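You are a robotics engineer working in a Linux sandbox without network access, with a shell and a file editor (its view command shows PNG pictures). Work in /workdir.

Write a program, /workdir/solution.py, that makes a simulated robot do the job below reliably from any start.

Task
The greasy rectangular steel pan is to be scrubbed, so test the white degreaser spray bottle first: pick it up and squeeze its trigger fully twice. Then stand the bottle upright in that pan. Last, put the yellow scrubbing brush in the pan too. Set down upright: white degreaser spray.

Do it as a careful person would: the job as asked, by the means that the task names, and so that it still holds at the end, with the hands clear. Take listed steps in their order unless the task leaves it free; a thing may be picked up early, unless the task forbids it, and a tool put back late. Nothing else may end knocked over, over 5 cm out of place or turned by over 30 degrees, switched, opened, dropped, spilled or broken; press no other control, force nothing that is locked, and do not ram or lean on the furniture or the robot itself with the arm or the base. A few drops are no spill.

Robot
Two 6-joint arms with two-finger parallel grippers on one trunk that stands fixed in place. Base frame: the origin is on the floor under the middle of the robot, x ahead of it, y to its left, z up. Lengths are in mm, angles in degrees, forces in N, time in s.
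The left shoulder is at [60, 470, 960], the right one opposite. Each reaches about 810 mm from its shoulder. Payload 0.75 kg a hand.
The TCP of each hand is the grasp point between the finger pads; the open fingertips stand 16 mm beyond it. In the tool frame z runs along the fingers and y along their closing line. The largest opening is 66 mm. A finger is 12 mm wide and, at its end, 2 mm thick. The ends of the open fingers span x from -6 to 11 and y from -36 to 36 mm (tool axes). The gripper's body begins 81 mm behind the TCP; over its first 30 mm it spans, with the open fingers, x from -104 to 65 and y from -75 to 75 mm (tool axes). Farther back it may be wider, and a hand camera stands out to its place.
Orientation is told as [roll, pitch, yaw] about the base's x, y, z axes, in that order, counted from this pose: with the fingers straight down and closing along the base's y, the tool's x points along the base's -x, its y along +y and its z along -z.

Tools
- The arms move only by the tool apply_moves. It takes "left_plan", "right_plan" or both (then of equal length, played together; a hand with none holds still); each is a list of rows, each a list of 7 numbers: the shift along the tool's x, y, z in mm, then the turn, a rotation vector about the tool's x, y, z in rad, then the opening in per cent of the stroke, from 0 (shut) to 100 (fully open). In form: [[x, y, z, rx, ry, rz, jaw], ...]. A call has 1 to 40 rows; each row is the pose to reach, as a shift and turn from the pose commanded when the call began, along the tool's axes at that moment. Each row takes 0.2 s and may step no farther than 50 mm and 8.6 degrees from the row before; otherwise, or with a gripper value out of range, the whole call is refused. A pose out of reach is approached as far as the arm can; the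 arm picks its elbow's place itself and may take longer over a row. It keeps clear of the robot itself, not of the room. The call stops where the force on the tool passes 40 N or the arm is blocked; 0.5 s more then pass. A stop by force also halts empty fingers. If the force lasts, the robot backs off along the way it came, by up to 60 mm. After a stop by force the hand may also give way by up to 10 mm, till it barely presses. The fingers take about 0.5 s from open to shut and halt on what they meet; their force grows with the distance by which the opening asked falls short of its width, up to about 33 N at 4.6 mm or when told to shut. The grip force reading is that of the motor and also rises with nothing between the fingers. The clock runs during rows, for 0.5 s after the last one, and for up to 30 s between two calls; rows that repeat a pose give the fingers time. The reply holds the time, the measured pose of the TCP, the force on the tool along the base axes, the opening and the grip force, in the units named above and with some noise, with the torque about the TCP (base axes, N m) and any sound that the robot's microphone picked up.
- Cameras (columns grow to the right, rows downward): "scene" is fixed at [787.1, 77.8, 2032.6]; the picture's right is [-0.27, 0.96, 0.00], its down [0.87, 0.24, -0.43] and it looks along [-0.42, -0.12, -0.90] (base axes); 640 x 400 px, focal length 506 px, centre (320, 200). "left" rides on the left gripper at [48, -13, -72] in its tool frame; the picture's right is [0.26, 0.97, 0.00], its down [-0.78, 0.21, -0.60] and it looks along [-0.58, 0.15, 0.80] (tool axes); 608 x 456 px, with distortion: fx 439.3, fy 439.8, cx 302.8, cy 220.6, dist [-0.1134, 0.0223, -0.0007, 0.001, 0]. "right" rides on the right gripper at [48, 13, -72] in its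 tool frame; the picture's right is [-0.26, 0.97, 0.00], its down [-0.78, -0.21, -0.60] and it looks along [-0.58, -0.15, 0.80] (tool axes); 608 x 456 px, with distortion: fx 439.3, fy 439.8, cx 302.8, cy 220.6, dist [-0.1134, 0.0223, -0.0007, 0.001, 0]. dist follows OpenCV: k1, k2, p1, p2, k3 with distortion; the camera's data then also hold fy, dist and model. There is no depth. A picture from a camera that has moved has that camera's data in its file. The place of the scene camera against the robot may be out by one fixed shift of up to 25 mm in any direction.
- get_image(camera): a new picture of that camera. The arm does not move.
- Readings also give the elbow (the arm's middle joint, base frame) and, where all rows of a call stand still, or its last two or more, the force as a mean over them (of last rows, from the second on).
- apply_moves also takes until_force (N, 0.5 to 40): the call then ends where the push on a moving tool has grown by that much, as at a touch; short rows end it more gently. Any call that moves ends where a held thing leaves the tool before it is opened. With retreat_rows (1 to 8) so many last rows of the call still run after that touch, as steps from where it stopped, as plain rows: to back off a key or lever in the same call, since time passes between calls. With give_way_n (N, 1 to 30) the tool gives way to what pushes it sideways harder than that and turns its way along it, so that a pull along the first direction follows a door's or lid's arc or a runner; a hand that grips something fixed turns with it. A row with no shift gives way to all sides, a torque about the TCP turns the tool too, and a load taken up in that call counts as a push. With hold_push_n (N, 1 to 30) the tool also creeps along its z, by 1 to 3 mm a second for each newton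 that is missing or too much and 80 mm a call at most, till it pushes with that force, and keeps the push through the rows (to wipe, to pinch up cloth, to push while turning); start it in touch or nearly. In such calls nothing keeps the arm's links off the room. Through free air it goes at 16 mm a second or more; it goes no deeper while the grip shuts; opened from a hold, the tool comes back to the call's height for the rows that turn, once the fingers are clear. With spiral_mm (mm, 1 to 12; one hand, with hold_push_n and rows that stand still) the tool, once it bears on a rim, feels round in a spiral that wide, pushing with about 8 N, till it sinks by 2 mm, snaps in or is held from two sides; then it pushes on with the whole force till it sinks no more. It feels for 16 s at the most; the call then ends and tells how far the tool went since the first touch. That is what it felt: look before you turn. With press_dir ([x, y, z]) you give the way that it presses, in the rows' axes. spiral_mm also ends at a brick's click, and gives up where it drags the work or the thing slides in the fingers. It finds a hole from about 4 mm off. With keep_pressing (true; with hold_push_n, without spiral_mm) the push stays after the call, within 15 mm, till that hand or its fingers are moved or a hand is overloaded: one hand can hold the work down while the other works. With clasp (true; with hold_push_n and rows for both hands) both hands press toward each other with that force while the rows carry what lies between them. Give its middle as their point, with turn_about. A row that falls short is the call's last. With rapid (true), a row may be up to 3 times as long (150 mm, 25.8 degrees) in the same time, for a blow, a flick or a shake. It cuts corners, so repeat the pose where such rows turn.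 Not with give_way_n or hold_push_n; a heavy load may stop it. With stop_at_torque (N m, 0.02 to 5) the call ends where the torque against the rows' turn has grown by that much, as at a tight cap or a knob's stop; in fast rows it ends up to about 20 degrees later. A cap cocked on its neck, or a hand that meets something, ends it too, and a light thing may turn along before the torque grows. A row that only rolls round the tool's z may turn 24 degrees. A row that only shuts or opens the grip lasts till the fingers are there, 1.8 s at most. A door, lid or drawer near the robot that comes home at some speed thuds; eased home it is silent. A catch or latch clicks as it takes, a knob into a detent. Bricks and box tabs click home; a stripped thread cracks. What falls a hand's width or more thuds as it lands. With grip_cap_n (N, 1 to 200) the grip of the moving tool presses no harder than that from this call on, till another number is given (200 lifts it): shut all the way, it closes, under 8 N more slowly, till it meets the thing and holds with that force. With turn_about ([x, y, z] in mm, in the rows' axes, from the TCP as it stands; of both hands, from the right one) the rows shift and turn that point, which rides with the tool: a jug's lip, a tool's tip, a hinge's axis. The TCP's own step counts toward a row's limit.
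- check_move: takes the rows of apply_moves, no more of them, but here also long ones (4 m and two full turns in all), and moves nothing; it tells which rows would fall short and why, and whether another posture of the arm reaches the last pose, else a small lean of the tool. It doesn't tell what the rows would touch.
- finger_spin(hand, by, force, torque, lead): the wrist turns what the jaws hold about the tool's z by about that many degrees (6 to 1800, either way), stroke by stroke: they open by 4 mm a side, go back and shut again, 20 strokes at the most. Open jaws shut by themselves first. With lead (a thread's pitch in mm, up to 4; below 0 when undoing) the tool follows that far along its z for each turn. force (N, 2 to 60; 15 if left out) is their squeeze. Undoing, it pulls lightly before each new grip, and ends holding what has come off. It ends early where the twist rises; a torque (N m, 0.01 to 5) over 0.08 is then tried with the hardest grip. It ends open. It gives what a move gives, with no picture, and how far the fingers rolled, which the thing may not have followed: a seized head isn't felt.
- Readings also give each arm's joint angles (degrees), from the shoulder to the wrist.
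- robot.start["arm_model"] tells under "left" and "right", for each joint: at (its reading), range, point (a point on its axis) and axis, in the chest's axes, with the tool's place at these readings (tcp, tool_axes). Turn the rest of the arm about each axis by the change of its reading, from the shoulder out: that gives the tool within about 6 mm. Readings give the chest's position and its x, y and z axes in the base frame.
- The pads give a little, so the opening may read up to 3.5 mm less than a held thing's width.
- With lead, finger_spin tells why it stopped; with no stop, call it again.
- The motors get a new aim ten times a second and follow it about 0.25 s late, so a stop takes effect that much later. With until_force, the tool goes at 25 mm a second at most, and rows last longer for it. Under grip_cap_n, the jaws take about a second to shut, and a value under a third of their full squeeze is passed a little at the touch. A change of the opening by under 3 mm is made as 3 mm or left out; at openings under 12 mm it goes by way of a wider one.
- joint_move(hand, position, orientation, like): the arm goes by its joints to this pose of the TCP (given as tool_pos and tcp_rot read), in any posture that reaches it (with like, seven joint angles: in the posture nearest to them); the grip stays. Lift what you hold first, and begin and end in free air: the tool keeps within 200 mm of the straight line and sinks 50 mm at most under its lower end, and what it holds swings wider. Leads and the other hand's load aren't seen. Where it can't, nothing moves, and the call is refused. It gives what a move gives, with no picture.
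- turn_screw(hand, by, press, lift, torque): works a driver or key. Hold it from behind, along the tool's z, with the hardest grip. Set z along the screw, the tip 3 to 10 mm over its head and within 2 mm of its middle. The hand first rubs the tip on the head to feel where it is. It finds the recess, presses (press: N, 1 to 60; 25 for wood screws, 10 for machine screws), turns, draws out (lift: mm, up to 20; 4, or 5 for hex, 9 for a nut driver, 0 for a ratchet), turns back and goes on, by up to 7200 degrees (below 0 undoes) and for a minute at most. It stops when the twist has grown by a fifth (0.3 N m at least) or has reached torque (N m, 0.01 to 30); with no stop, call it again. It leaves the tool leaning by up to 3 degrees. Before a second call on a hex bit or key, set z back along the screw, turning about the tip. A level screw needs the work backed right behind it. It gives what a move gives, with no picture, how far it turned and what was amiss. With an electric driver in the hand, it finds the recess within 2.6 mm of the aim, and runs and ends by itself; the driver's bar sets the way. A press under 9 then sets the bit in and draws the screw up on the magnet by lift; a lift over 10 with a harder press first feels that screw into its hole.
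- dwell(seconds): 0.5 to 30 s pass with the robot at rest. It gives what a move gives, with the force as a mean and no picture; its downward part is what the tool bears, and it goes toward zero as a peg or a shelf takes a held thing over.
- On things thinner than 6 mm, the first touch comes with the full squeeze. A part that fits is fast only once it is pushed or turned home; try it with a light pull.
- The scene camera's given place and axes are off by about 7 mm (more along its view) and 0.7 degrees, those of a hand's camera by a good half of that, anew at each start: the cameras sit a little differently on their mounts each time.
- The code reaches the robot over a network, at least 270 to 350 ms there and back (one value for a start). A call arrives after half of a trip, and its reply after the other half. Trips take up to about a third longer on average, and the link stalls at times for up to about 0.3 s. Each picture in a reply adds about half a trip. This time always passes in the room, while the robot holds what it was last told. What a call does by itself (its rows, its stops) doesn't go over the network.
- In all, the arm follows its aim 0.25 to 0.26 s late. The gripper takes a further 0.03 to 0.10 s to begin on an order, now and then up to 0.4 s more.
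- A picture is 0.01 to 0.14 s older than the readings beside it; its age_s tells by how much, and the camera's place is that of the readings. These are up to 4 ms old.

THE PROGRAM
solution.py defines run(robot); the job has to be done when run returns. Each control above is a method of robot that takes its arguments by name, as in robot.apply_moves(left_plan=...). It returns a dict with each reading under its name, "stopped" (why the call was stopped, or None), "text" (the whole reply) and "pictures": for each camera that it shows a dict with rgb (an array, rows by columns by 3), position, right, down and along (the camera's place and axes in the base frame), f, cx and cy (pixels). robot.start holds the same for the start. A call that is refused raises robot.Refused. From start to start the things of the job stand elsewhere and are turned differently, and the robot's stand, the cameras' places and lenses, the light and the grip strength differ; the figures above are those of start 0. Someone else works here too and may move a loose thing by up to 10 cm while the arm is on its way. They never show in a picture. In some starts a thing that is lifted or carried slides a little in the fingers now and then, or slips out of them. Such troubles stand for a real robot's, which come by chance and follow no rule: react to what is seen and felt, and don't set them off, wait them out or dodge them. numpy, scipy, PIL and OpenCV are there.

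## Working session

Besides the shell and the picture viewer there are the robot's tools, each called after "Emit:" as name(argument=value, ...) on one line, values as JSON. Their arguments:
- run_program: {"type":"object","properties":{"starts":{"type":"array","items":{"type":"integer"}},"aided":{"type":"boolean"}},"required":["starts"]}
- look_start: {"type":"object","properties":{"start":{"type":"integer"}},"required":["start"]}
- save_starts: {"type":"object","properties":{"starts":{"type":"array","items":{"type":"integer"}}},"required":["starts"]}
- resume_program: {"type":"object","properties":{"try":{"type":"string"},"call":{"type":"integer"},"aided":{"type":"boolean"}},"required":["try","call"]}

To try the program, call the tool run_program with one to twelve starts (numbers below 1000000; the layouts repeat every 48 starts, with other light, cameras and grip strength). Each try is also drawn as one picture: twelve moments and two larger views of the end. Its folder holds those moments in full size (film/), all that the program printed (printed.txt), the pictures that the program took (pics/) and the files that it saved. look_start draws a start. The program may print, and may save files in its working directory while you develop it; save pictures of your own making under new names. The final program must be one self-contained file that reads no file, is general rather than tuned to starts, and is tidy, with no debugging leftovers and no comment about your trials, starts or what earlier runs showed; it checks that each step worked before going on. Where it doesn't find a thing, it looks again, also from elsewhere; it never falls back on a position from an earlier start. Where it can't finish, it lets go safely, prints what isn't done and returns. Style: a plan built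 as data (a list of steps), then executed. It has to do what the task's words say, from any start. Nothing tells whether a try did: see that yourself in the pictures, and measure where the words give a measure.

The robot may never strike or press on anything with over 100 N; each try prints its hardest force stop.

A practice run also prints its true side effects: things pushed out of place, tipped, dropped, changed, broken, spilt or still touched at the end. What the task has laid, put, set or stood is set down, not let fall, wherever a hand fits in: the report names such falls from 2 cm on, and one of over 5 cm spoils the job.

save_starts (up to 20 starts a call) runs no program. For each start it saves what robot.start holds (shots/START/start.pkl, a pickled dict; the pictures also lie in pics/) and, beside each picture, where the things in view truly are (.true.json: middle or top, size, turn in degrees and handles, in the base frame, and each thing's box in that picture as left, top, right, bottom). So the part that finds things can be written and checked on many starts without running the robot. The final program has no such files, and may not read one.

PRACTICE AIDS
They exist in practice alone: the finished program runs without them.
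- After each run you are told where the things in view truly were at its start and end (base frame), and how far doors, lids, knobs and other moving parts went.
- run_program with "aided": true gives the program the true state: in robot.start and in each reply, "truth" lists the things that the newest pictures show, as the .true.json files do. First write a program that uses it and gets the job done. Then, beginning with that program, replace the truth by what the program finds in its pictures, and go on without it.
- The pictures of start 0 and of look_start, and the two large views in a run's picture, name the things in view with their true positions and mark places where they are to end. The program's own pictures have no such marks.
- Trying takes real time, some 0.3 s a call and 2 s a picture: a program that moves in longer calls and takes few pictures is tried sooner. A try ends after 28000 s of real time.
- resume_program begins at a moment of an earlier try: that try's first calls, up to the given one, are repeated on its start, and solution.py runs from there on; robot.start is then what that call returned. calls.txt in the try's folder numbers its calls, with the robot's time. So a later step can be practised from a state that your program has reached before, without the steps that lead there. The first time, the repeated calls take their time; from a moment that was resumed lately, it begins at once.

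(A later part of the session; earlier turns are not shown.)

Emit:
run_program(starts=[9351,9355,9359,9363,9367,9371,9375,9379,9383,9387,9391,9395])

```text
start 9351: the program ran to its end; ended at 578 s after 254 calls; force stops 0; side effects: scrubbing brush was dropped, not set down; scrubbing brush was let fall 11 cm into its place; picture: runs/073_start9351/film.png
truly, at the start (base frame, mm): white degreaser spray middle [469.0, -227.0, 1010.0], turned 11.0 degrees; degreaser trigger middle [436.0, -233.0, 1120.0], turned to -0.0 degrees (shut 0.0, open 22.0); gastro pan top [451.0, 20.0, 859.0], turned -86.0 degrees; scrubbing brush middle [360.0, -280.0, 897.0], turned -92.0 degrees; steam pan middle [451.0, 20.0, 905.0], turned -86.0 degrees; sponge middle [750.0, 455.0, 871.0]
truly, at the end (base frame, mm): white degreaser spray middle [438.0, 96.0, 1014.0], turned 10.0 degrees; degreaser trigger middle [405.0, 90.0, 1124.0], turned to -0.0 degrees (shut 0.0, open 22.0); gastro pan top [451.0, 20.0, 859.0], turned -86.0 degrees; scrubbing brush middle [358.0, -363.0, 881.0], turned -48.0 degrees; steam pan middle [451.0, 20.0, 905.0], turned -86.0 degrees
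truly, parts that move: degreaser trigger turns from 0 (shut) to 22 (open) degrees: -0 at the start, -0 to 22 on the way, -0 at the end; utensil drawer slides from 0 (shut) to 400 (open) mm: 0 at the start, 0 to 0 on the way, 0 at the end; dish soap pump slides from 0 (shut) to 20 (open) mm: -0 at the start, -0 to -0 on the way, -0 at the end; towel drawer slides from 0 (shut) to 400 (open) mm: 0 at the start, 0 to 0 on the way, 0 at the end
take the hands out of the view
find the pan, the bottle and the brush
pick up the bottle
bring the free hand to the trigger
squeeze the trigger fully
squeeze the trigger fully again
stand the bottle upright in the pan
pick up the brush
  setback: the fingers missed the brush
pick up the brush
  setback: the right hand's camera doesn't see the brush
pick up the brush
  setback: the right hand's camera doesn't see the brush
pick up the brush
  setback: the right hand's camera doesn't see the brush
pick up the brush
  setback: the right hand's camera doesn't see the brush
pick up the brush
  setback: the right hand's camera doesn't see the brush
pick up the brush
  setback: the right hand's camera doesn't see the brush
pick up the brush
  setback: the right hand's camera doesn't see the brush
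pick up the brush
  setback: the right hand's camera doesn't see the brush
pick up the brush
  setback: the right hand's camera doesn't see the brush
pick up the brush
  setback: the right hand's camera doesn't see the brush
pick up the brush
  setback: the right hand's camera doesn't see the brush
pick up the brush
  setback: the right hand's camera doesn't see the brush
Not done: pick up the brush; put the brush in the pan; take the hands clear and look the work over

start 9355: the program ran to its end; ended at 432 s after 196 calls; force stops 0; side effects: none; picture: runs/073_start9355/film.png
truly, at the start (base frame, mm): white degreaser spray middle [638.0, -282.0, 1010.0], turned -141.0 degrees; degreaser trigger middle [664.0, -261.0, 1120.0], turned to -0.0 degrees (shut 0.0, open 22.0); gastro pan top [418.0, 89.0, 859.0], turned -115.0 degrees; scrubbing brush middle [364.0, -384.0, 897.0], turned -120.0 degrees; steam pan middle [418.0, 89.0, 905.0], turned -115.0 degrees; sponge middle [700.0, 505.0, 871.0]
truly, at the end (base frame, mm): white degreaser spray middle [396.0, 151.0, 1014.0], turned -111.0 degrees; degreaser trigger middle [408.0, 183.0, 1124.0], turned to -0.0 degrees (shut 0.0, open 22.0); gastro pan top [418.0, 89.0, 859.0], turned -115.0 degrees; scrubbing brush middle [448.0, 26.0, 901.0], turned -122.0 degrees; steam pan middle [418.0, 89.0, 905.0], turned -115.0 degrees
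truly, parts that move: degreaser trigger turns from 0 (shut) to 22 (open) degrees: -0 at the start, -0 to 22 on the way, -0 at the end; utensil drawer slides from 0 (shut) to 400 (open) mm: 0 at the start, 0 to 0 on the way, 0 at the end; sanitiser pump slides from 0 (shut) to 20 (open) mm: -0 at the start, -0 to -0 on the way, -0 at the end; dish soap pump slides from 0 (shut) to 20 (open) mm: -0 at the start, -0 to -0 on the way, -0 at the end
take the hands out of the view
find the pan, the bottle and the brush
pick up the bottle
bring the free hand to the trigger
pick up the bottle
bring the free hand to the trigger
squeeze the trigger fully
squeeze the trigger fully again
stand the bottle upright in the pan
pick up the brush
  setback: the right hand's camera doesn't see the brush
pick up the brush
put the brush in the pan
take the hands clear and look the work over
The job is done.

start 9359: the program ran to its end; ended at 353 s after 164 calls; force stops 0; side effects: none; picture: runs/073_start9359/film.png
truly, at the start (base frame, mm): white degreaser spray middle [565.0, -253.0, 1010.0], turned -80.0 degrees; degreaser trigger middle [559.0, -220.0, 1120.0], turned to -0.0 degrees (shut 0.0, open 22.0); gastro pan top [386.0, 105.0, 859.0], turned -86.0 degrees; scrubbing brush middle [282.0, -283.0, 897.0], turned -94.0 degrees; steam pan middle [386.0, 105.0, 905.0], turned -86.0 degrees
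truly, at the end (base frame, mm): white degreaser spray middle [335.0, 173.0, 1014.0], turned -23.0 degrees; degreaser trigger middle [305.0, 186.0, 1124.0], turned to -0.0 degrees (shut 0.0, open 22.0); gastro pan top [386.0, 105.0, 859.0], turned -86.0 degrees; scrubbing brush middle [382.0, 20.0, 901.0], turned -179.0 degrees; steam pan middle [386.0, 105.0, 905.0], turned -86.0 degrees; baked-on ramekin middle [512.0, -650.0, 878.0], turned -90.0 degrees
truly, parts that move: degreaser trigger turns from 0 (shut) to 22 (open) degrees: -0 at the start, -0 to 22 on the way, -0 at the end; sanitiser pump slides from 0 (shut) to 20 (open) mm: -0 at the start, -0 to -0 on the way, -0 at the end; utensil drawer slides from 0 (shut) to 400 (open) mm: 0 at the start, 0 to 0 on the way, 0 at the end; dish soap pump slides from 0 (shut) to 20 (open) mm: -0 at the start, -0 to -0 on the way, -0 at the end; towel drawer slides from 0 (shut) to 400 (open) mm: 0 at the start, 0 to 0 on the way, 0 at the end
take the hands out of the view
find the pan, the bottle and the brush
pick up the bottle
bring the free hand to the trigger
squeeze the trigger fully
squeeze the trigger fully again
stand the bottle upright in the pan
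pick up the brush
  setback: the brush has been moved
pick up the brush
put the brush in the pan
take the hands clear and look the work over
The job is done.

start 9363: the program ran to its end; ended at 332 s after 156 calls; force stops 0; side effects: none; picture: runs/073_start9363/film.png
truly, at the start (base frame, mm): white degreaser spray middle [414.0, -267.0, 1010.0], turned -175.0 degrees; degreaser trigger middle [448.0, -264.0, 1120.0], turned to -0.0 degrees (shut 0.0, open 22.0); gastro pan top [382.0, 81.0, 859.0], turned 98.0 degrees; scrubbing brush middle [301.0, -257.0, 897.0], turned 91.0 degrees; steam pan middle [382.0, 81.0, 905.0], turned 98.0 degrees; baked-on ramekin middle [491.0, -650.0, 878.0], turned -90.0 degrees
truly, at the end (base frame, mm): white degreaser spray middle [337.0, 146.0, 1014.0], turned -119.0 degrees; degreaser trigger middle [354.0, 176.0, 1124.0], turned to -0.0 degrees (shut 0.0, open 22.0); gastro pan top [382.0, 81.0, 859.0], turned 98.0 degrees; scrubbing brush middle [396.0, 4.0, 901.0], turned 6.0 degrees; steam pan middle [382.0, 81.0, 905.0], turned 98.0 degrees; baked-on ramekin middle [491.0, -650.0, 878.0], turned -90.0 degrees
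truly, parts that move: degreaser trigger turns from 0 (shut) to 22 (open) degrees: -0 at the start, -0 to 22 on the way, -0 at the end; utensil drawer slides from 0 (shut) to 400 (open) mm: 0 at the start, 0 to 0 on the way, 0 at the end; dish soap pump slides from 0 (shut) to 20 (open) mm: -0 at the start, -0 to -0 on the way, -0 at the end; sanitiser pump slides from 0 (shut) to 20 (open) mm: -0 at the start, -0 to -0 on the way, -0 at the end
take the hands out of the view
find the pan, the bottle and the brush
pick up the bottle
bring the free hand to the trigger
squeeze the trigger fully
squeeze the trigger fully again
stand the bottle upright in the pan
pick up the brush
put the brush in the pan
take the hands clear and look the work over
The job is done.

start 9367: the program ran to its end; ended at 349 s after 157 calls; force stops 0; side effects: none; picture: runs/073_start9367/film.png
truly, at the start (base frame, mm): white degreaser spray middle [561.0, -135.0, 1010.0], turned -23.0 degrees; degreaser trigger middle [530.0, -121.0, 1120.0], turned to -0.0 degrees (shut 0.0, open 22.0); gastro pan top [371.0, 182.0, 859.0], turned 87.0 degrees; scrubbing brush middle [337.0, -120.0, 897.0], turned 110.0 degrees; steam pan middle [371.0, 182.0, 905.0], turned 87.0 degrees; baked-on ramekin middle [580.0, -515.0, 878.0], turned -90.0 degrees
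truly, at the end (base frame, mm): white degreaser spray middle [396.0, 111.0, 1014.0], turned -8.0 degrees; degreaser trigger middle [363.0, 115.0, 1124.0], turned to -0.0 degrees (shut 0.0, open 22.0); scrubbing brush middle [359.0, 260.0, 901.0], turned 176.0 degrees; steam pan middle [371.0, 182.0, 905.0], turned 87.0 degrees
truly, parts that move: degreaser trigger turns from 0 (shut) to 22 (open) degrees: -0 at the start, -0 to 22 on the way, -0 at the end; utensil drawer slides from 0 (shut) to 400 (open) mm: 0 at the start, 0 to 0 on the way, 0 at the end; dish soap pump slides from 0 (shut) to 20 (open) mm: -0 at the start, -0 to -0 on the way, -0 at the end; sanitiser pump slides from 0 (shut) to 20 (open) mm: -0 at the start, -0 to -0 on the way, -0 at the end
take the hands out of the view
find the pan, the bottle and the brush
pick up the bottle
bring the free hand to the trigger
squeeze the trigger fully
squeeze the trigger fully again
stand the bottle upright in the pan
pick up the brush
put the brush in the pan
take the hands clear and look the work over
The job is done.

start 9371: the program ran to its end; ended at 396 s after 199 calls; force stops 0; side effects: none; picture: runs/073_start9371/film.png
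truly, at the start (base frame, mm): white degreaser spray middle [574.0, -139.0, 1010.0], turned -55.0 degrees; degreaser trigger middle [555.0, -111.0, 1120.0], turned to -0.0 degrees (shut 0.0, open 22.0); gastro pan top [481.0, 151.0, 859.0], turned -154.0 degrees; scrubbing brush middle [371.0, -221.0, 897.0], turned 88.0 degrees; steam pan middle [481.0, 151.0, 905.0], turned -154.0 degrees
truly, at the end (base frame, mm): white degreaser spray middle [407.0, 115.0, 1014.0], turned -10.0 degrees; gastro pan top [481.0, 151.0, 859.0], turned -154.0 degrees; scrubbing brush middle [536.0, 180.0, 901.0], turned -91.0 degrees; steam pan middle [481.0, 151.0, 905.0], turned -154.0 degrees
truly, parts that move: degreaser trigger turns from 0 (shut) to 22 (open) degrees: -0 at the start, -0 to 22 on the way, -0 at the end; sanitiser pump slides from 0 (shut) to 20 (open) mm: -0 at the start, -0 to -0 on the way, -0 at the end; utensil drawer slides from 0 (shut) to 400 (open) mm: 0 at the start, 0 to 0 on the way, 0 at the end; dish soap pump slides from 0 (shut) to 20 (open) mm: -0 at the start, -0 to -0 on the way, -0 at the end
take the hands out of the view
find the pan, the bottle and the brush
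pick up the bottle
bring the free hand to the trigger
squeeze the trigger fully
squeeze the trigger fully again
stand the bottle upright in the pan
pick up the brush
put the brush in the pan
pick up the brush
put the brush in the pan
take the hands clear and look the work over
The job is done.

start 9375: the program ran to its end; ended at 626 s after 293 calls; force stops 1, the hardest at 40 N; side effects: none; picture: runs/073_start9375/film.png
truly, at the start (base frame, mm): white degreaser spray middle [626.0, -151.0, 1010.0], turned -31.0 degrees; degreaser trigger middle [598.0, -134.0, 1120.0], turned to -0.0 degrees (shut 0.0, open 22.0); gastro pan top [504.0, 126.0, 859.0], turned -81.0 degrees; scrubbing brush middle [380.0, -351.0, 897.0], turned 25.0 degrees; steam pan middle [504.0, 126.0, 905.0], turned -81.0 degrees
truly, at the end (base frame, mm): white degreaser spray middle [466.0, 45.0, 1014.0], turned -47.0 degrees; degreaser trigger middle [443.0, 70.0, 1124.0], turned to -0.0 degrees (shut 0.0, open 22.0); gastro pan top [504.0, 126.0, 859.0], turned -81.0 degrees; scrubbing brush middle [534.0, 175.0, 901.0], turned 112.0 degrees; steam pan middle [504.0, 126.0, 905.0], turned -81.0 degrees
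truly, parts that move: degreaser trigger turns from 0 (shut) to 22 (open) degrees: -0 at the start, -0 to 22 on the way, -0 at the end; sanitiser pump slides from 0 (shut) to 20 (open) mm: -0 at the start, -0 to -0 on the way, -0 at the end; dish soap pump slides from 0 (shut) to 20 (open) mm: -0 at the start, -0 to -0 on the way, -0 at the end; utensil drawer slides from 0 (shut) to 400 (open) mm: 0 at the start, 0 to 0 on the way, 0 at the end
take the hands out of the view
find the pan, the bottle and the brush
pick up the bottle
bring the free hand to the trigger
pick up the bottle
bring the free hand to the trigger
squeeze the trigger fully
squeeze the trigger fully again
  setback: a move was stopped: stopped in row 4 (left hand): the force on the tool passed its limit at 40 N (the readings are from after the stop); the commanded pose is now the measured one
bring the free hand to the trigger
pick up the bottle
bring the free hand to the trigger
squeeze the trigger fully again
stand the bottle upright in the pan
pick up the brush
put the brush in the pan
pick up the brush
put the brush in the pan
take the hands clear and look the work over
The job is done.

start 9379: the program ran to its end; ended at 516 s after 255 calls; force stops 0; side effects: none; picture: runs/073_start9379/film.png
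truly, at the start (base frame, mm): white degreaser spray middle [560.0, -146.0, 1010.0], turned 101.0 degrees; degreaser trigger middle [567.0, -179.0, 1120.0], turned to -0.0 degrees (shut 0.0, open 22.0); gastro pan top [460.0, 125.0, 859.0], turned -179.0 degrees; scrubbing brush middle [473.0, -316.0, 897.0], turned -11.0 degrees; steam pan middle [460.0, 125.0, 905.0], turned -179.0 degrees
truly, at the end (base frame, mm): white degreaser spray middle [542.0, 183.0, 1014.0], turned -120.0 degrees; degreaser trigger middle [559.0, 212.0, 1124.0], turned to -0.0 degrees (shut 0.0, open 22.0); scrubbing brush middle [464.0, 85.0, 901.0], turned -12.0 degrees; steam pan middle [460.0, 125.0, 905.0], turned -179.0 degrees
truly, parts that move: degreaser trigger turns from 0 (shut) to 22 (open) degrees: -0 at the start, -0 to 22 on the way, -0 at the end; dish soap pump slides from 0 (shut) to 20 (open) mm: -0 at the start, -0 to -0 on the way, -0 at the end; utensil drawer slides from 0 (shut) to 400 (open) mm: 0 at the start, 0 to 0 on the way, 0 at the end; sanitiser pump slides from 0 (shut) to 20 (open) mm: -0 at the start, -0 to -0 on the way, -0 at the end
take the hands out of the view
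find the pan, the bottle and the brush
pick up the bottle
bring the free hand to the trigger
  setback: a pose is out of the left arm's reach
bring the free hand to the trigger
pick up the bottle
bring the free hand to the trigger
squeeze the trigger fully
squeeze the trigger fully again
stand the bottle upright in the pan
pick up the brush
put the brush in the pan
pick up the brush
put the brush in the pan
take the hands clear and look the work over
The job is done.

start 9383: the program ran to its end; ended at 436 s after 202 calls; force stops 1, the hardest at 40 N; side effects: none; picture: runs/073_start9383/film.png
truly, at the start (base frame, mm): white degreaser spray middle [513.0, -291.0, 1010.0], turned -51.0 degrees; degreaser trigger middle [492.0, -265.0, 1120.0], turned to -0.0 degrees (shut 0.0, open 22.0); gastro pan top [414.0, 154.0, 859.0], turned -154.0 degrees; scrubbing brush middle [306.0, -308.0, 897.0], turned -64.0 degrees; steam pan middle [414.0, 154.0, 905.0], turned -154.0 degrees; sponge middle [700.0, 555.0, 871.0]
truly, at the end (base frame, mm): white degreaser spray middle [353.0, 67.0, 1014.0], turned -33.0 degrees; degreaser trigger middle [325.0, 86.0, 1124.0], turned to -0.0 degrees (shut 0.0, open 22.0); scrubbing brush middle [474.0, 173.0, 901.0], turned 142.0 degrees; steam pan middle [414.0, 154.0, 905.0], turned -155.0 degrees
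truly, parts that move: degreaser trigger turns from 0 (shut) to 22 (open) degrees: -0 at the start, -0 to 22 on the way, -0 at the end; sanitiser pump slides from 0 (shut) to 20 (open) mm: -0 at the start, -0 to -0 on the way, -0 at the end; utensil drawer slides from 0 (shut) to 400 (open) mm: 0 at the start, 0 to 0 on the way, 0 at the end; dish soap pump slides from 0 (shut) to 20 (open) mm: -0 at the start, -0 to -0 on the way, -0 at the end; towel drawer slides from 0 (shut) to 400 (open) mm: 0 at the start, 0 to 0 on the way, 0 at the end
take the hands out of the view
find the pan, the bottle and the brush
pick up the bottle
bring the free hand to the trigger
squeeze the trigger fully
squeeze the trigger fully again
stand the bottle upright in the pan
  setback: a move was stopped: stopped in row 7 (left hand): the force on the tool passed its limit at 40 N (the readings are from after the stop); the commanded pose is now the measured one
stand the bottle upright in the pan
pick up the brush
put the brush in the pan
pick up the brush
put the brush in the pan
take the hands clear and look the work over
The job is done.

start 9387: the program ran to its end; ended at 423 s after 197 calls; force stops 0; side effects: none; picture: runs/073_start9387/film.png
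truly, at the start (base frame, mm): white degreaser spray middle [556.0, -312.0, 1010.0], turned -14.0 degrees; degreaser trigger middle [523.0, -304.0, 1120.0], turned to -0.0 degrees (shut 0.0, open 22.0); gastro pan top [419.0, 103.0, 859.0], turned 31.0 degrees; scrubbing brush middle [374.0, -196.0, 897.0], turned -15.0 degrees; steam pan middle [419.0, 103.0, 905.0], turned 31.0 degrees; sponge middle [700.0, 505.0, 871.0]
truly, at the end (base frame, mm): white degreaser spray middle [486.0, 105.0, 1014.0], turned -37.0 degrees; degreaser trigger middle [459.0, 126.0, 1124.0], turned to -0.0 degrees (shut 0.0, open 22.0); gastro pan top [419.0, 103.0, 859.0], turned 31.0 degrees; scrubbing brush middle [366.0, 61.0, 901.0], turned 109.0 degrees; steam pan middle [419.0, 103.0, 905.0], turned 31.0 degrees
truly, parts that move: degreaser trigger turns from 0 (shut) to 22 (open) degrees: -0 at the start, -0 to 22 on the way, -0 at the end; sanitiser pump slides from 0 (shut) to 20 (open) mm: -0 at the start, -0 to -0 on the way, -0 at the end; utensil drawer slides from 0 (shut) to 400 (open) mm: 0 at the start, 0 to 0 on the way, 0 at the end; dish soap pump slides from 0 (shut) to 20 (open) mm: -0 at the start, -0 to -0 on the way, -0 at the end
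take the hands out of the view
find the pan, the bottle and the brush
pick up the bottle
bring the free hand to the trigger
pick up the bottle
bring the free hand to the trigger
squeeze the trigger fully
squeeze the trigger fully again
stand the bottle upright in the pan
  setback: the bottle's place in the pan is farther out than it seemed
stand the bottle upright in the pan
pick up the brush
put the brush in the pan
take the hands clear and look the work over
The job is done.

start 9391: the program ran to its end; ended at 337 s after 154 calls; force stops 0; side effects: none; picture: runs/073_start9391/film.png
truly, at the start (base frame, mm): white degreaser spray middle [506.0, -173.0, 1010.0], turned -165.0 degrees; degreaser trigger middle [539.0, -165.0, 1120.0], turned to -0.0 degrees (shut 0.0, open 22.0); gastro pan top [400.0, 113.0, 859.0], turned 8.0 degrees; scrubbing brush middle [320.0, -240.0, 897.0], turned 96.0 degrees; steam pan middle [400.0, 113.0, 905.0], turned 8.0 degrees
truly, at the end (base frame, mm): white degreaser spray middle [486.0, 80.0, 1014.0], turned -96.0 degrees; degreaser trigger middle [490.0, 113.0, 1124.0], turned to -0.0 degrees (shut 0.0, open 22.0); gastro pan top [400.0, 113.0, 859.0], turned 8.0 degrees; scrubbing brush middle [343.0, 95.0, 901.0], turned 69.0 degrees; steam pan middle [400.0, 113.0, 905.0], turned 8.0 degrees
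truly, parts that move: degreaser trigger turns from 0 (shut) to 22 (open) degrees: -0 at the start, -0 to 22 on the way, -0 at the end; dish soap pump slides from 0 (shut) to 20 (open) mm: -0 at the start, -0 to -0 on the way, -0 at the end; utensil drawer slides from 0 (shut) to 400 (open) mm: 0 at the start, 0 to 0 on the way, 0 at the end; sanitiser pump slides from 0 (shut) to 20 (open) mm: -0 at the start, -0 to -0 on the way, -0 at the end; towel drawer slides from 0 (shut) to 400 (open) mm: 0 at the start, 0 to 0 on the way, 0 at the end
take the hands out of the view
find the pan, the bottle and the brush
pick up the bottle
bring the free hand to the trigger
squeeze the trigger fully
squeeze the trigger fully again
stand the bottle upright in the pan
pick up the brush
put the brush in the pan
take the hands clear and look the work over
The job is done.

start 9395: the program ran to its end; ended at 408 s after 196 calls; force stops 0; side effects: none; picture: runs/073_start9395/film.png
truly, at the start (base frame, mm): white degreaser spray middle [623.0, -170.0, 1010.0], turned 36.0 degrees; degreaser trigger middle [596.0, -190.0, 1120.0], turned to -0.0 degrees (shut 0.0, open 22.0); gastro pan top [516.0, 40.0, 859.0], turned 0.0 degrees; scrubbing brush middle [345.0, -293.0, 897.0], turned -40.0 degrees; steam pan middle [516.0, 40.0, 905.0], turned 0.0 degrees
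truly, at the end (base frame, mm): white degreaser spray middle [585.0, 4.0, 1014.0], turned -55.0 degrees; degreaser trigger middle [566.0, 31.0, 1124.0], turned to -0.0 degrees (shut 0.0, open 22.0); gastro pan top [516.0, 40.0, 859.0], turned 0.0 degrees; scrubbing brush middle [448.0, 36.0, 901.0], turned 75.0 degrees; steam pan middle [516.0, 40.0, 905.0], turned 0.0 degrees
truly, parts that move: degreaser trigger turns from 0 (shut) to 22 (open) degrees: -0 at the start, -0 to 22 on the way, -0 at the end; sanitiser pump slides from 0 (shut) to 20 (open) mm: -0 at the start, -0 to -0 on the way, -0 at the end; dish soap pump slides from 0 (shut) to 20 (open) mm: -0 at the start, -0 to -0 on the way, -0 at the end; utensil drawer slides from 0 (shut) to 400 (open) mm: 0 at the start, 0 to 0 on the way, 0 at the end
take the hands out of the view
find the pan, the bottle and the brush
pick up the bottle
bring the free hand to the trigger
pick up the bottle
bring the free hand to the trigger
squeeze the trigger fully
squeeze the trigger fully again
stand the bottle upright in the pan
pick up the brush
put the brush in the pan
take the hands clear and look the work over
The job is done.
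```

```bash
cd /workdir; python dev/chk.py 073; ls runs/073_start9351 runs/073_start9351/pics | head -120; cat runs/073_start9351/calls.txt | cut -c1-200 | sed -n 95,175p
```

```text
073_start9351 2 pulls | s2 r9 l5 r1 l3 r1 l3 s1 r2 s1 r1 s2 r2 s1 r2 s2 r3 s2 r2 s2 r2 s2 r2 s2 r2 s2 r2 s2 r2 s2 r2 s2 r4 s2 r2 s2 r2 s2 r2 s1
073_start9355 2 pulls | s2 r8 s1 r10 l5 r1 l3 r1 l3 s1 r2 s2 r1 s2 r4 s2 r7 s1 r1 s1
073_start9359 2 pulls | s2 r2 s1 r8 l6 r1 l3 r1 l3 s1 r2 s1 r1 s2 r2 s2 r2 s1 r5 s1 r1 s1
073_start9363 2 pulls | s2 r2 s1 r8 l6 r1 l3 r1 l3 s1 r2 s1 r1 s2 r2 s1 r6 s1 r1 s1
073_start9367 2 pulls | s2 r2 s1 r7 l6 r1 l3 r1 l4 s1 r2 s2 r1 s2 l7 s1 l1 s1
073_start9371 2 pulls | s2 r2 s1 r7 l6 r1 l3 r1 l3 s1 r2 s2 r1 s2 r2 s1 r5 s1 l2 s1 l6 s2 l1 s1
073_start9375 3 pulls | s2 r2 s2 r6 s1 r9 l5 r1 l3 r1 l1 s1 r1 s1 r10 l6 r1 l3 s1 r2 s2 r1 s2 r7 s1 l7 s1 l1 s1
runs/073_start9351:
calls.txt
film
film.png
pics
printed.txt
solution.py

runs/073_start9351/pics:
000_left.json
000_left.png
000_right.json
000_right.png
000_scene.json
000_scene.png
007_scene.json
007_scene.png
014_scene.json
014_scene.png
015_right.json
015_right.png
017_right.json
017_right.png
020_right.json
020_right.png
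022_right.json
022_right.png
025_right.json
025_right.png
028_right.json
028_right.png
032_right.json
032_right.png
038_right.json
038_right.png
039_right.json
039_right.png
045_left.json
045_left.png
048_left.json
048_left.png
051_left.json
051_left.png
053_left.json
053_left.png
056_left.json
056_left.png
057_right.json
057_right.png
059_left.json
059_left.png
066_left.json
066_left.png
072_left.json
072_left.png
073_right.json
073_right.png
076_left.json
076_left.png
083_left.json
083_left.png
089_left.json
089_left.png
096_scene.json
096_scene.png
097_right.json
097_right.png
100_right.json
100_right.png
101_scene.json
101_scene.png
103_right.json
103_right.png
126_scene.json
126_scene.png
129_scene.json
129_scene.png
130_right.json
130_right.png
132_right.json
132_right.png
133_scene.json
133_scene.png
135_right.json
135_right.png
137_right.json
137_right.png
147_scene.json
147_scene.png
151_scene.json
151_scene.png
152_right.json
152_right.png
154_right.json
154_right.png
155_right.json
155_right.png
160_scene.json
160_scene.png
164_scene.json
164_scene.png
165_right.json
165_right.png
166_right.json
166_right.png
171_scene.json
171_scene.png
175_scene.json
175_scene.png
176_right.json
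176_right.png
177_right.json
177_right.png
181_scene.json
181_scene.png
185_scene.json
185_scene.png
186_right.json
186_right.png
187_right.json
95 229.6 s apply_moves
96 234.1 s apply_moves
97 236.1 s joint_move
98 237.9 s joint_move
99 239.7 s joint_move
100 241.6 s joint_move
101 242.0 s get_image
102 245.1 s joint_move
103 246.6 s joint_move
104 247.0 s get_image
105 247.7 s get_image
106 250.4 s apply_moves
107 250.8 s get_image
108 253.0 s get_image
109 256.2 s apply_moves
110 256.6 s get_image
111 260.2 s apply_moves
112 260.6 s get_image
113 264.1 s apply_moves
114 265.4 s apply_moves
115 266.9 s apply_moves
116 268.4 s apply_moves
117 272.7 s apply_moves
118 274.2 s apply_moves
119 275.8 s joint_move
120 277.5 s joint_move
121 277.9 s get_image
122 281.0 s joint_move
123 282.7 s joint_move
124 284.3 s joint_move
125 284.8 s get_image
126 285.6 s get_image
127 290.2 s apply_moves
128 290.6 s get_image
129 293.6 s get_image
130 299.2 s joint_move
131 301.0 s joint_move
132 302.7 s joint_move
133 303.1 s get_image
134 306.6 s joint_move
135 308.2 s joint_move
136 309.8 s joint_move
137 310.2 s get_image
138 311.0 s get_image
139 316.3 s get_image
140 323.6 s joint_move
141 325.2 s joint_move
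142 326.8 s joint_move
143 327.2 s get_image
144 330.4 s joint_move
145 332.0 s joint_move
146 333.7 s joint_move
147 334.1 s get_image
148 334.9 s get_image
149 340.0 s get_image
150 346.8 s joint_move
151 348.4 s joint_move
152 350.1 s joint_move
153 350.6 s get_image
154 353.7 s joint_move
155 355.4 s joint_move
156 357.2 s joint_move
157 357.6 s get_image
158 358.4 s get_image
159 363.6 s get_image
160 370.8 s joint_move
161 372.4 s joint_move
162 374.1 s joint_move
163 374.5 s get_image
164 377.5 s joint_move
165 379.2 s joint_move
166 380.8 s joint_move
167 381.3 s get_image
168 382.2 s get_image
169 387.1 s get_image
170 393.7 s joint_move
171 395.5 s joint_move
172 397.2 s joint_move
173 397.6 s get_image
174 400.6 s joint_move
175 402.2 s joint_moveTraceback (most recent call last):
  File "/workdir/dev/chk.py", line 13, in <module>
    tiles.append((os.path.basename(r)[9:],[g[-2][2] for g in pulls]))
                                           ~^^^^
IndexError: list index out of range
```

View /workdir/runs/073_start9351/film.png

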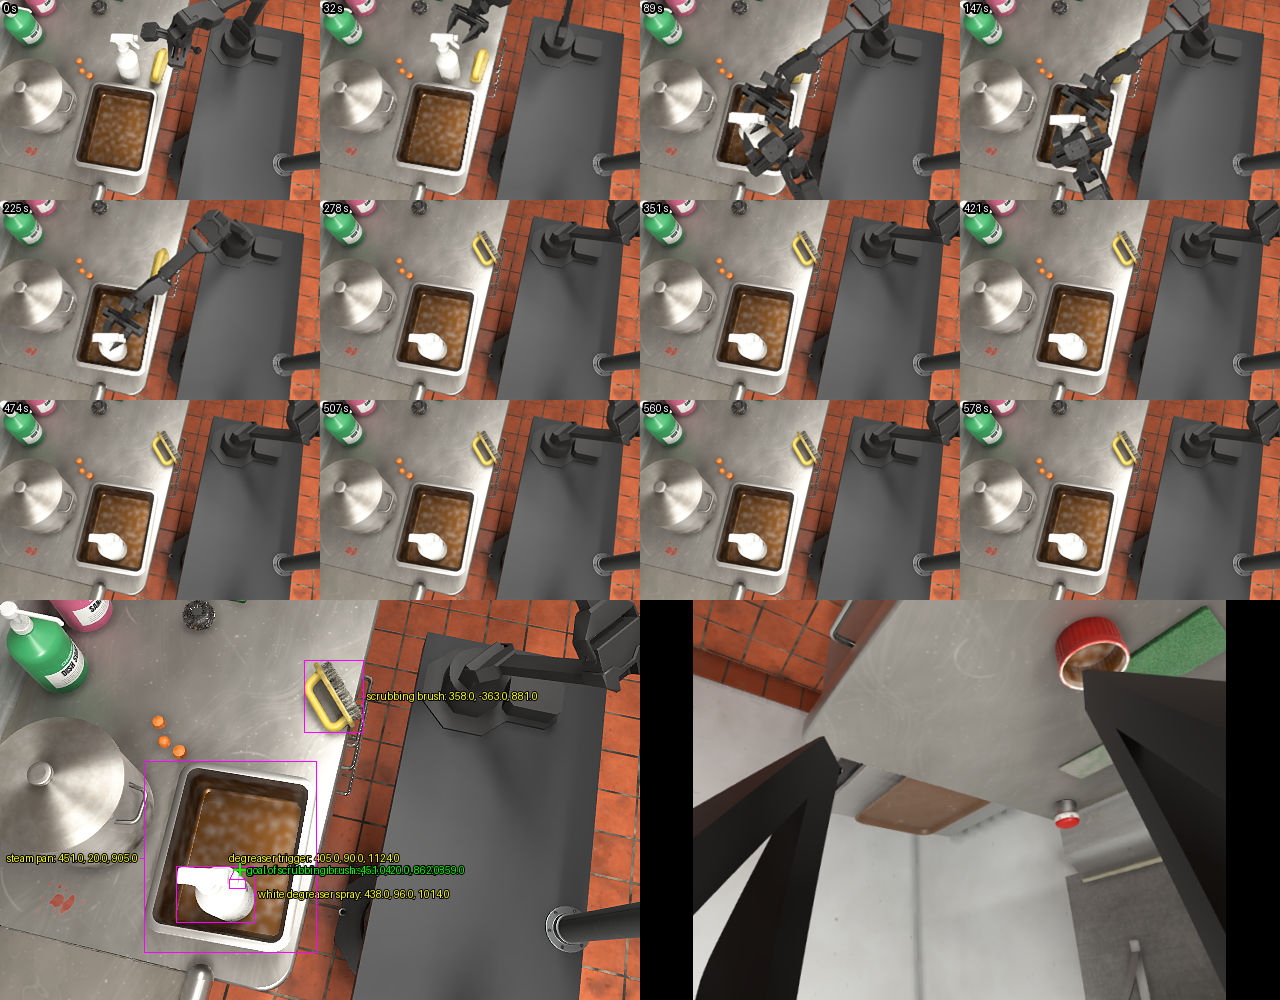

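```bash
cd /workdir/dev; wc -l src/*; cat mk.sh; cat chk.py; cat ed.py
```

```text
   118 src/a_geom.py
   107 src/b_kin.py
   104 src/c_shapes.py
   394 src/d_vision.py
   207 src/e_space.py
   203 src/f_robot.py
   167 src/g_room.py
   486 src/h_plans.py
   361 src/i_skills.py
   212 src/j_job.py
  2359 total
#!/bin/bash
cd /workdir/dev; if [ "$1" = final ]; then cat src/*.py > ../solution.py; else cat src/*.py harness.py > ../solution.py; fi; python -c "import ast;ast.parse(open('/workdir/solution.py').read())"
import sys,glob,re,os,itertools
from PIL import Image,ImageDraw
runs=sorted(glob.glob(f'/workdir/runs/{sys.argv[1]}_start*'))
tiles=[]
for r in runs:
    pics=sorted((int(os.path.basename(p).split('_')[0]),p[:-4].split('_')[-1],p) for p in glob.glob(r+'/pics/*.png'))
    pics=[p for p in pics if p[0]>0]
    groups=[(k,list(g)) for k,g in itertools.groupby(pics,key=lambda p:p[1])]
    s=' '.join(f'{k[0]}{len(g)}' for k,g in groups)
    # a pull: one picture of the holder between two runs of the other hand's
    pulls=[groups[i+1][1] for i in range(1,len(groups)-1) if groups[i][0]!='scene' and len(groups[i][1])==1 and groups[i-1][0]==groups[i+1][0]!='scene']
    print(os.path.basename(r),len(pulls),'pulls |',s)
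    tiles.append((os.path.basename(r)[9:],[g[-2][2] for g in pulls]))
W,H=228,171; n=max(2,max(len(t[1]) for t in tiles)); per=8//n
im=Image.new('RGB',(W*n*per,H*((len(tiles)+per-1)//per)))
for i,(name,ps) in enumerate(tiles):
    for j,p in enumerate(ps):
        a=Image.open(p).convert('RGB').resize((W,H)); ImageDraw.Draw(a).text((4,4),f'{name} #{j+1}',fill=(255,0,0)); im.paste(a,(((i%per)*n+j)*W,(i//per)*H))
im.save('/tmp/pulls.png')
W,H=400,250
im=Image.new('RGB',(W*4,H*((len(runs)+3)//4)))
for i,r in enumerate(runs):
    p=sorted(glob.glob(r+'/pics/*_scene.png'),key=lambda p:int(os.path.basename(p).split('_')[0]))[-1]
    a=Image.open(p).convert('RGB').resize((W,H)); ImageDraw.Draw(a).text((4,4),os.path.basename(r),fill=(0,255,0)); im.paste(a,((i%4)*W,(i//4)*H))
im.save('/tmp/ends.png')
def sub(f,a,b,n=1):
    s=open('/workdir/dev/src/'+f).read(); assert s.count(a)>=1,(f,a); assert n==0 or s.count(a)==n,(f,a,s.count(a)); open('/workdir/dev/src/'+f,'w').write(s.replace(a,b))
def cut(f,a,b,new):
    s=open('/workdir/dev/src/'+f).read(); i=s.index(a); j=s.index(b,i) if b else len(s); open('/workdir/dev/src/'+f,'w').write(s[:i]+new+s[j:])
```

```bash
cd /workdir/dev/src; cat a_geom.py c_shapes.py j_job.py
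```

```text
"""Tests the degreaser spray, stands it in the steel pan and lays the scrubbing brush beside it.

One hand holds the bottle by its neck while the other squeezes the trigger against the collar.
The job is the list PLAN at the end of this file. run() always takes the first step that isn't
done, so a step that went wrong, or was undone by someone, is taken up again.
"""

import heapq
import itertools
import warnings
from contextlib import contextmanager
from dataclasses import dataclass
from functools import cache, cached_property, partial

import cv2
import numpy as np
from scipy.spatial.transform import Rotation


class Setback(Exception):
    """A step did not work; the plan is taken up again at the first thing that is still undone."""


class Refusal(Setback):
    """The robot refused a call, and nothing has moved."""


# ---------------------------------------------------------------- geometry
# A pose is a 4 x 4 matrix in the base frame; lengths in mm, angles in degrees.

UP = np.array([0.0, 0.0, 1.0])


def spin(axis, degrees):
    c, s = np.cos(np.radians(degrees)), np.sin(np.radians(degrees))
    i, j = {"x": (1, 2), "y": (2, 0), "z": (0, 1)}[axis]
    matrix = np.eye(3)
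    matrix[i, i], matrix[i, j], matrix[j, i], matrix[j, j] = c, -s, s, c
    return matrix


def pose_of(place=(0, 0, 0), axes=None):
    pose = np.eye(4)
    pose[:3, 3] = place
    if axes is not None:
        pose[:3, :3] = axes
    return pose


def standing(x, y, z, yaw):
    return pose_of((x, y, z), spin("z", yaw))


def inverse(pose):
    return pose_of(-pose[:3, :3].T @ pose[:3, 3], pose[:3, :3].T)


def apply(pose, points):
    return np.asarray(points, float) @ pose[:3, :3].T + pose[:3, 3]


def shifted(pose, by):
    return pose_of(pose[:3, 3] + by, pose[:3, :3])


def turned(pose, axes, about):
    """The pose turned by a base-frame rotation about a base-frame point."""
    return pose_of(about + axes @ (pose[:3, 3] - about), axes @ pose[:3, :3])


def backed(pose, distance):
    """A tool pose drawn back along its fingers."""
    return shifted(pose, -distance * pose[:3, 2])


def turn_vector(axes):
    return Rotation.from_matrix(axes).as_rotvec()


def turn_matrix(vector):
    return Rotation.from_rotvec(vector).as_matrix()


def angle_between(a, b):
    return np.degrees(np.linalg.norm(turn_vector(a[:3, :3].T @ b[:3, :3])))


def distance(a, b):
    return np.linalg.norm(a[:3, 3] - b[:3, 3])


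def blend(a, b, share):
    turn = turn_matrix(share * turn_vector(a[:3, :3].T @ b[:3, :3]))
    return pose_of((1 - share) * a[:3, 3] + share * b[:3, 3], a[:3, :3] @ turn)


def wrap(degrees):
    return (degrees + 180) % 360 - 180


def heading(vector):
    return np.degrees(np.arctan2(vector[1], vector[0]))


def yaw_of(pose):
    return heading(pose[:3, 0])


def unit(vector):
    return vector / (np.linalg.norm(vector, axis=-1, keepdims=True) + 1e-9)


def righting(axis):
    """The smallest rotation that makes a direction vertical."""
    pivot = np.cross(axis, UP)
    return turn_matrix(unit(pivot) * np.arctan2(np.linalg.norm(pivot), axis[2]))


# ---------------------------------------------------------------- shapes
# A shape is a list of convex parts, each given by its corner points. A thing's origin is
# the middle of its foot; x runs toward the bottle's nozzle or along the brush or the pan.

COUNTER = 855.0
BOTTLE_RADIUS, BOTTLE_HEIGHT = 42.0, 310.0
COLLAR, COLLAR_RADIUS = 252.5, 16.4
PAN_HEIGHT, PAN_FLOOR = 100.0, 4.0
PAN_OUTSIDE, PAN_MOUTH, PAN_BOTTOM = np.array([[162.5, 132.5], [147.5, 117.5], [135.0, 105.0]])
BRUSH_HEIGHT = 84.0


def lathe(*rings):
    angles = np.linspace(0, 2 * np.pi, 28, endpoint=False)
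    return np.array([(r * np.cos(a), r * np.sin(a), z) for z, r in rings for a in angles])


def plate(half_width, *corners):
    """An x-z polygon, thickened along y."""
    return np.array([(x, y, z) for x, z in corners for y in (-half_width, half_width)], float)


def slab(heights, *corners):
    """An x-y polygon, mirrored in y and thickened along z."""
    return np.array([(x, s * y, z) for x, y in corners for s in (-1, 1) for z in heights], float)


def tube(half_width, half_depth, *path):
    """An oval tube along an x-z path, as one part for each stretch."""
    path = np.array(path, float)
    across = unit(np.gradient(path, axis=0))[:, ::-1] * (-1, 1)
    angles = np.linspace(0, 2 * np.pi, 12, endpoint=False)
    rings = [[(x + half_depth * np.cos(a) * u, half_width * np.sin(a), z + half_depth * np.cos(a) * v)
              for a in angles] for (x, z), (u, v) in zip(path, across)]
    return [np.array(a + b) for a, b in zip(rings, rings[1:])]


def rounded_rectangle(half, radius, z):
    angles = np.radians([0, 22.5, 45, 67.5, 90])
    return np.array([(sx * (half[0] - radius + radius * np.cos(a)),
                      sy * (half[1] - radius + radius * np.sin(a)), z)
                     for sx in (-1, 1) for sy in (-1, 1) for a in angles])


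BOTTLE_BODY = [
    lathe((0, 39), (4, 42), (50, 42), (95, 42), (138, 42), (146, 41.5), (152, 38.8), (191, 20)),
    lathe((191, 20), (215, 16.1)),
    lathe((215, 16.1), (236.6, 19.1), (240.6, 18.5), (252.5, 12.6)),
    lathe((252.5, 16.4), (272, 16.4)),
]
TRIGGER_PIVOT, TRIGGER_STOP = np.array([33.5, 0, 293]), 22
TRIGGER = [
    plate(5.3, (27, 289), (36.1, 288.4), (42.2, 264.5), (34.2, 262.5)),
    plate(5.3, (42.2, 264.5), (34.2, 262.5), (50.7, 237.1), (55.2, 239.6)),
]
BOTTLE_HEAD = [
    plate(10.2, (-13.3, 272), (11.8, 272), (15.8, 292), (-20.1, 288.5)),
    plate(10.4, (-34.8, 291), (-19, 287.7), (41.6, 294.7), (41, 307), (39, 310), (-22.5, 308.4),
          (-28.8, 305.7), (-32.5, 299.3)),
    plate(7.2, (41, 295.7), (54.7, 295.7), (54.7, 308.8), (41, 308.8)),
]
BRUSH_PARTS = [
    slab((25.5, 32.5), (-81, 16), (-74, 24), (0, 29.2), (41.6, 31.6), (57, 26.8), (74.5, 12.5), (82, 4)),
    *tube(13.7, 8.5, (-61.5, 32), (-66.5, 58), (-62, 68.5), (-51, 75.5), (0, 75.5), (36.5, 75), (48, 67.6),
          (53, 56.5), (59, 32)),
]


@dataclass(frozen=True, eq=False)
class Look:
    """How a thing shows in a picture."""
    parts: list
    colour: str         # its entry in View.channel
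    reverse: float      # worth of an edge whose contrast runs the wrong way
    middle: tuple       # the point that it is turned about in a fit
    inside: list        # points that show its colour


def bottle_look(pulled):
    trigger = [TRIGGER_PIVOT + (part - TRIGGER_PIVOT) @ spin("y", pulled).T for part in TRIGGER]
    return Look(BOTTLE_BODY + BOTTLE_HEAD + trigger, "white", 0.7, (0, 0, 240),
                [(0, 0, z) for z in (30, 70, 150, 180, 210, 240, 300)])


BOTTLE = bottle_look(0)
PLAIN_BOTTLE = Look(BOTTLE_BODY, "white", 0.5, (0, 0, 130), BOTTLE.inside)
NECK = Look(BOTTLE_BODY[1:3], "white", 0.7, (0, 0, 225), [(0, 0, 225)])
BRUSH = Look(BRUSH_PARTS, "yellow", 0.0, (0, 0, 60),
             [(x, 0, z) for x in (-45, -15, 15, 45) for z in (35, 75)])
PAN = Look([rounded_rectangle(PAN_MOUTH, 22, PAN_HEIGHT)], "brown", 0.0, (0, 0, PAN_HEIGHT),
           [(x, y, PAN_HEIGHT) for x in (-100, -35, 35, 100) for y in (-70, 0, 70)])


def finger_parts(opening):
    """Both fingers in the tool's frame."""
    sections = ((16.6, -2.3, 7.7, 0, 1.6), (-45, -22.6, 21, 5.3, 26))
    return [np.array([(x, side * (opening / 2 + y), z) for z, low, high, inner, outer in sections
                      for x in (low, high) for y in (inner, outer)]) for side in (-1, 1)]


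FULL_OPENING = 66.0
FINGERS = Look(finger_parts(FULL_OPENING), "black", 0.0, (0, 0, 16), [(0, -37, 8), (0, 37, 8)])


# ---------------------------------------------------------------- the job

class Job:
    """The steps' actions, and what has been achieved so far."""

    def __init__(self, robot):
        self.rig = Rig(robot)
        self.room = Room(self.rig)
        self.skills = Skills(self.rig, self.room)
        self.squeezes = 0
        self.bottle_taken = False
        self.bad_grip = False           # a stroke of the trigger has failed with the bottle held as it is
        self.brush_tries = 0            # how often the brush has been brought to a place since it was taken
        self.at_trigger = None          # while the free hand stands ready there: its side, and the pose that it sees
        self.begun = self.looked_over = False

    def holds(self, name):
        return self.rig.holding(name) is not None

    def begin(self):
        if any(arm.mount is None for arm in self.rig.arms.values()):
            pictures = self.rig.robot.start["pictures"]
            for hand, arm in self.rig.arms.items():
                arm.calibrate(pictures[hand])
            self.room.survey(self.room.overview(pictures["scene"]))
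        self.skills.park()
        self.room.poses.clear()
        self.begun = True

    def find_things(self):
        self.skills.park()
        self.room.survey()
        if self.room.missing():
            self.skills.search_about()
            self.room.survey()
        if self.room.missing():
            raise Setback("not seen: " + ", ".join(self.room.missing()))

    def take(self, hand, name, grip):
        if hand is None:
            raise Setback(f"no hand can reach the {name}")
        self.skills.travel(self.rig.arms[OTHER[hand]], PARKED)
        self.skills.pick(self.rig.arms[hand], name, grip)

    def take_bottle(self):
        poses = {hand: self.room.pose("bottle", hand) for hand in SIDE}
        _, hand, grip = Choices(self.room).bottle_grip(poses, self.squeezes < 2, 10 if self.bottle_taken else 0)
        self.take(hand, "bottle", grip)
        self.bottle_taken = True

    def regrips_bottle(self, choices, arm, cost):
        """Stands the bottle on the counter, to be taken anew, if going on in this grip costs more."""
        if cost < choices.cost_anew(arm.lean):
            return False
        anew, pose = choices.bottle_stop(arm, self.squeezes < 2, partial(self.skills.can_put, arm))
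        if cost < anew:
            return False
        self.skills.put_aside(arm, pose)
        return True

    def check_grip(self, holder):
        self.skills.measure_slide(holder)
        if holder.grip[2, 3] > WAIST + MOST_SLIDE:
            raise Setback("the bottle has slid in the fingers")

    def present_trigger(self):
        holder, choices = self.rig.holding("bottle"), Choices(self.room)
        cost, station, side = np.inf, None, None
        if not self.bad_grip and holder.grip[2, 3] <= WAIST + MOST_SLIDE:
            cost, station, side = choices.station(holder.hand, holder.lean, grip_bearing(holder.grip),
                                                  partial(self.skills.can_carry, holder))
        self.bad_grip = False
        if not self.regrips_bottle(choices, holder, cost):
            self.skills.carry(holder, station @ holder.grip)
            self.check_grip(holder)
            self.at_trigger = side, self.skills.reach_for_trigger(self.rig.other(holder), side)

    def squeeze(self):
        holder = self.rig.holding("bottle")
        arm, self.bad_grip = self.rig.other(holder), True
        for lower in (0, 4):
            side, pose = self.at_trigger
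            self.check_grip(holder)
            if Planner.crowding(grip_bearing(holder.grip), side) == np.inf:
                raise Setback("the trigger has turned too near the holding hand")
            full = self.skills.pull_trigger(arm, side, pose, lower)
            self.squeezes, self.bad_grip = self.squeezes + int(full), not full
            self.at_trigger = side, self.skills.release_trigger(arm, pose)
            if full:
                return
        raise Setback("the trigger does not go all the way")

    def stand_bottle(self):
        self.stand_back()
        if self.room.missing():
            return
        arm, choices = self.rig.holding("bottle"), Choices(self.room)
        self.skills.keep_height(arm)
        cost, pose = choices.with_brush_room(arm.hand, choices.planners[arm.hand].pan_options(arm),
                                             partial(self.skills.can_put, arm))
        if not self.regrips_bottle(choices, arm, cost):
            self.skills.put_in_pan(arm, pose)
            self.stand_back()

    def take_brush(self):
        choices = Choices(self.room)
        _, hand, dip = choices.brush_way(*self.room.poses["bottle"][:2, 3])
        if hand is None:
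            raise Setback("no hand can bring the brush into the pan")
        _, first, grip = choices.brush_fetch(hand, dip)
        self.take(first, "brush", grip)
        self.brush_tries = 0

    def lay_brush(self):
        """Lays the brush in the pan, or on the counter if it has to be taken anew for that."""
        arm = self.rig.holding("brush")
        end, dip = min(itertools.product((0, 180), HELD_DIPS), key=lambda g: angle_between(handle_grip(*g), arm.grip))
        _, pose, in_pan = Choices(self.room).brush_use(arm.hand, dip, self.room.poses["bottle"][:3, 3])
        self.brush_tries += 1
        if pose is None or self.brush_tries % 3 == 0:
            self.skills.put_aside(arm, self.skills.free_spot(arm))
        else:
            pose = pose @ handle_grip(0, dip) @ inverse(handle_grip(end, dip))
            (self.skills.put_in_pan if in_pan else self.skills.put_aside)(arm, pose)

    def stand_back(self):
        """Takes the empty hands out of the way and looks how things stand."""
        self.at_trigger = None
        self.skills.park()
        self.room.survey()

    def look_over(self):
        self.stand_back()
        self.looked_over = bottle_stands(self) and self.room.in_pan("brush")

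    def recover(self):
        for arm in self.rig.arms.values():
            if arm.goal is not None:
                arm.shunned, arm.goal = arm.shunned + [arm.goal], None
        self.stand_back()
        for name in self.room.seen_by_hand:
            if name == "pan" or not self.room.in_pan(name):
                self.room.poses.pop(name, None)

    def give_up(self):
        """Sets down what is held, at a free place or else wherever it comes to rest, and takes the hands clear."""
        for arm in self.rig.arms.values():
            for at_free_spot, most_early in [(True, MOST_EARLY)] * 3 + [(False, MOST_EARLY), (False, np.inf)]:
                if arm.held:
                    with reported():
                        self.skills.put_aside(arm, self.skills.free_spot(arm) if at_free_spot else None, most_early)
                    arm.shunned += [arm.goal] * (arm.goal is not None)
        with reported():
            self.skills.park()


@dataclass(frozen=True)
class Step:
    words: str
    done: object        # tells from the job's state whether the step is behind it
    action: object


def bottle_stands(job):
    return job.squeezes >= 2 and job.room.in_pan("bottle")


PLAN = [
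    Step("take the hands out of the view", lambda job: job.begun, Job.begin),
    Step("find the pan, the bottle and the brush", lambda job: not job.room.missing(), Job.find_things),
    Step("pick up the bottle", lambda job: job.holds("bottle") or bottle_stands(job), Job.take_bottle),
    Step("bring the free hand to the trigger", lambda job: job.at_trigger or job.squeezes >= 2, Job.present_trigger),
    Step("squeeze the trigger fully", lambda job: job.squeezes >= 1, Job.squeeze),
    Step("squeeze the trigger fully again", lambda job: job.squeezes >= 2, Job.squeeze),
    Step("stand the bottle upright in the pan", bottle_stands, Job.stand_bottle),
    Step("pick up the brush", lambda job: job.holds("brush") or job.room.in_pan("brush"), Job.take_brush),
    Step("put the brush in the pan", lambda job: job.room.in_pan("brush"), Job.lay_brush),
    Step("take the hands clear and look the work over", lambda job: job.looked_over, Job.look_over),
]
MOST_ACTIONS, MOST_SETBACKS = 60, 12


@contextmanager
def reported(setbacks=None):
    """Prints whatever goes wrong, and adds it to a list; nothing may end the program with a thing in the air."""
    try:
        yield
    except Exception as setback:
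        print(f"  setback: {setback if isinstance(setback, Setback) else repr(setback)}")
        if setbacks is not None:
            setbacks.append(setback)


def run(robot):
    job, setbacks = Job(robot), []
    for _ in range(MOST_ACTIONS):
        step = next((step for step in PLAN if not step.done(job)), None)
        if step is None or len(setbacks) > MOST_SETBACKS:
            break
        print(step.words)
        before = len(setbacks)
        with reported(setbacks):
            step.action(job)
        if len(setbacks) > before:
            with reported():
                job.recover()
    undone = [step.words for step in PLAN if not step.done(job)]
    if undone:
        job.give_up()
        print("Not done:", "; ".join(undone))
    else:
        print("The job is done.")
```

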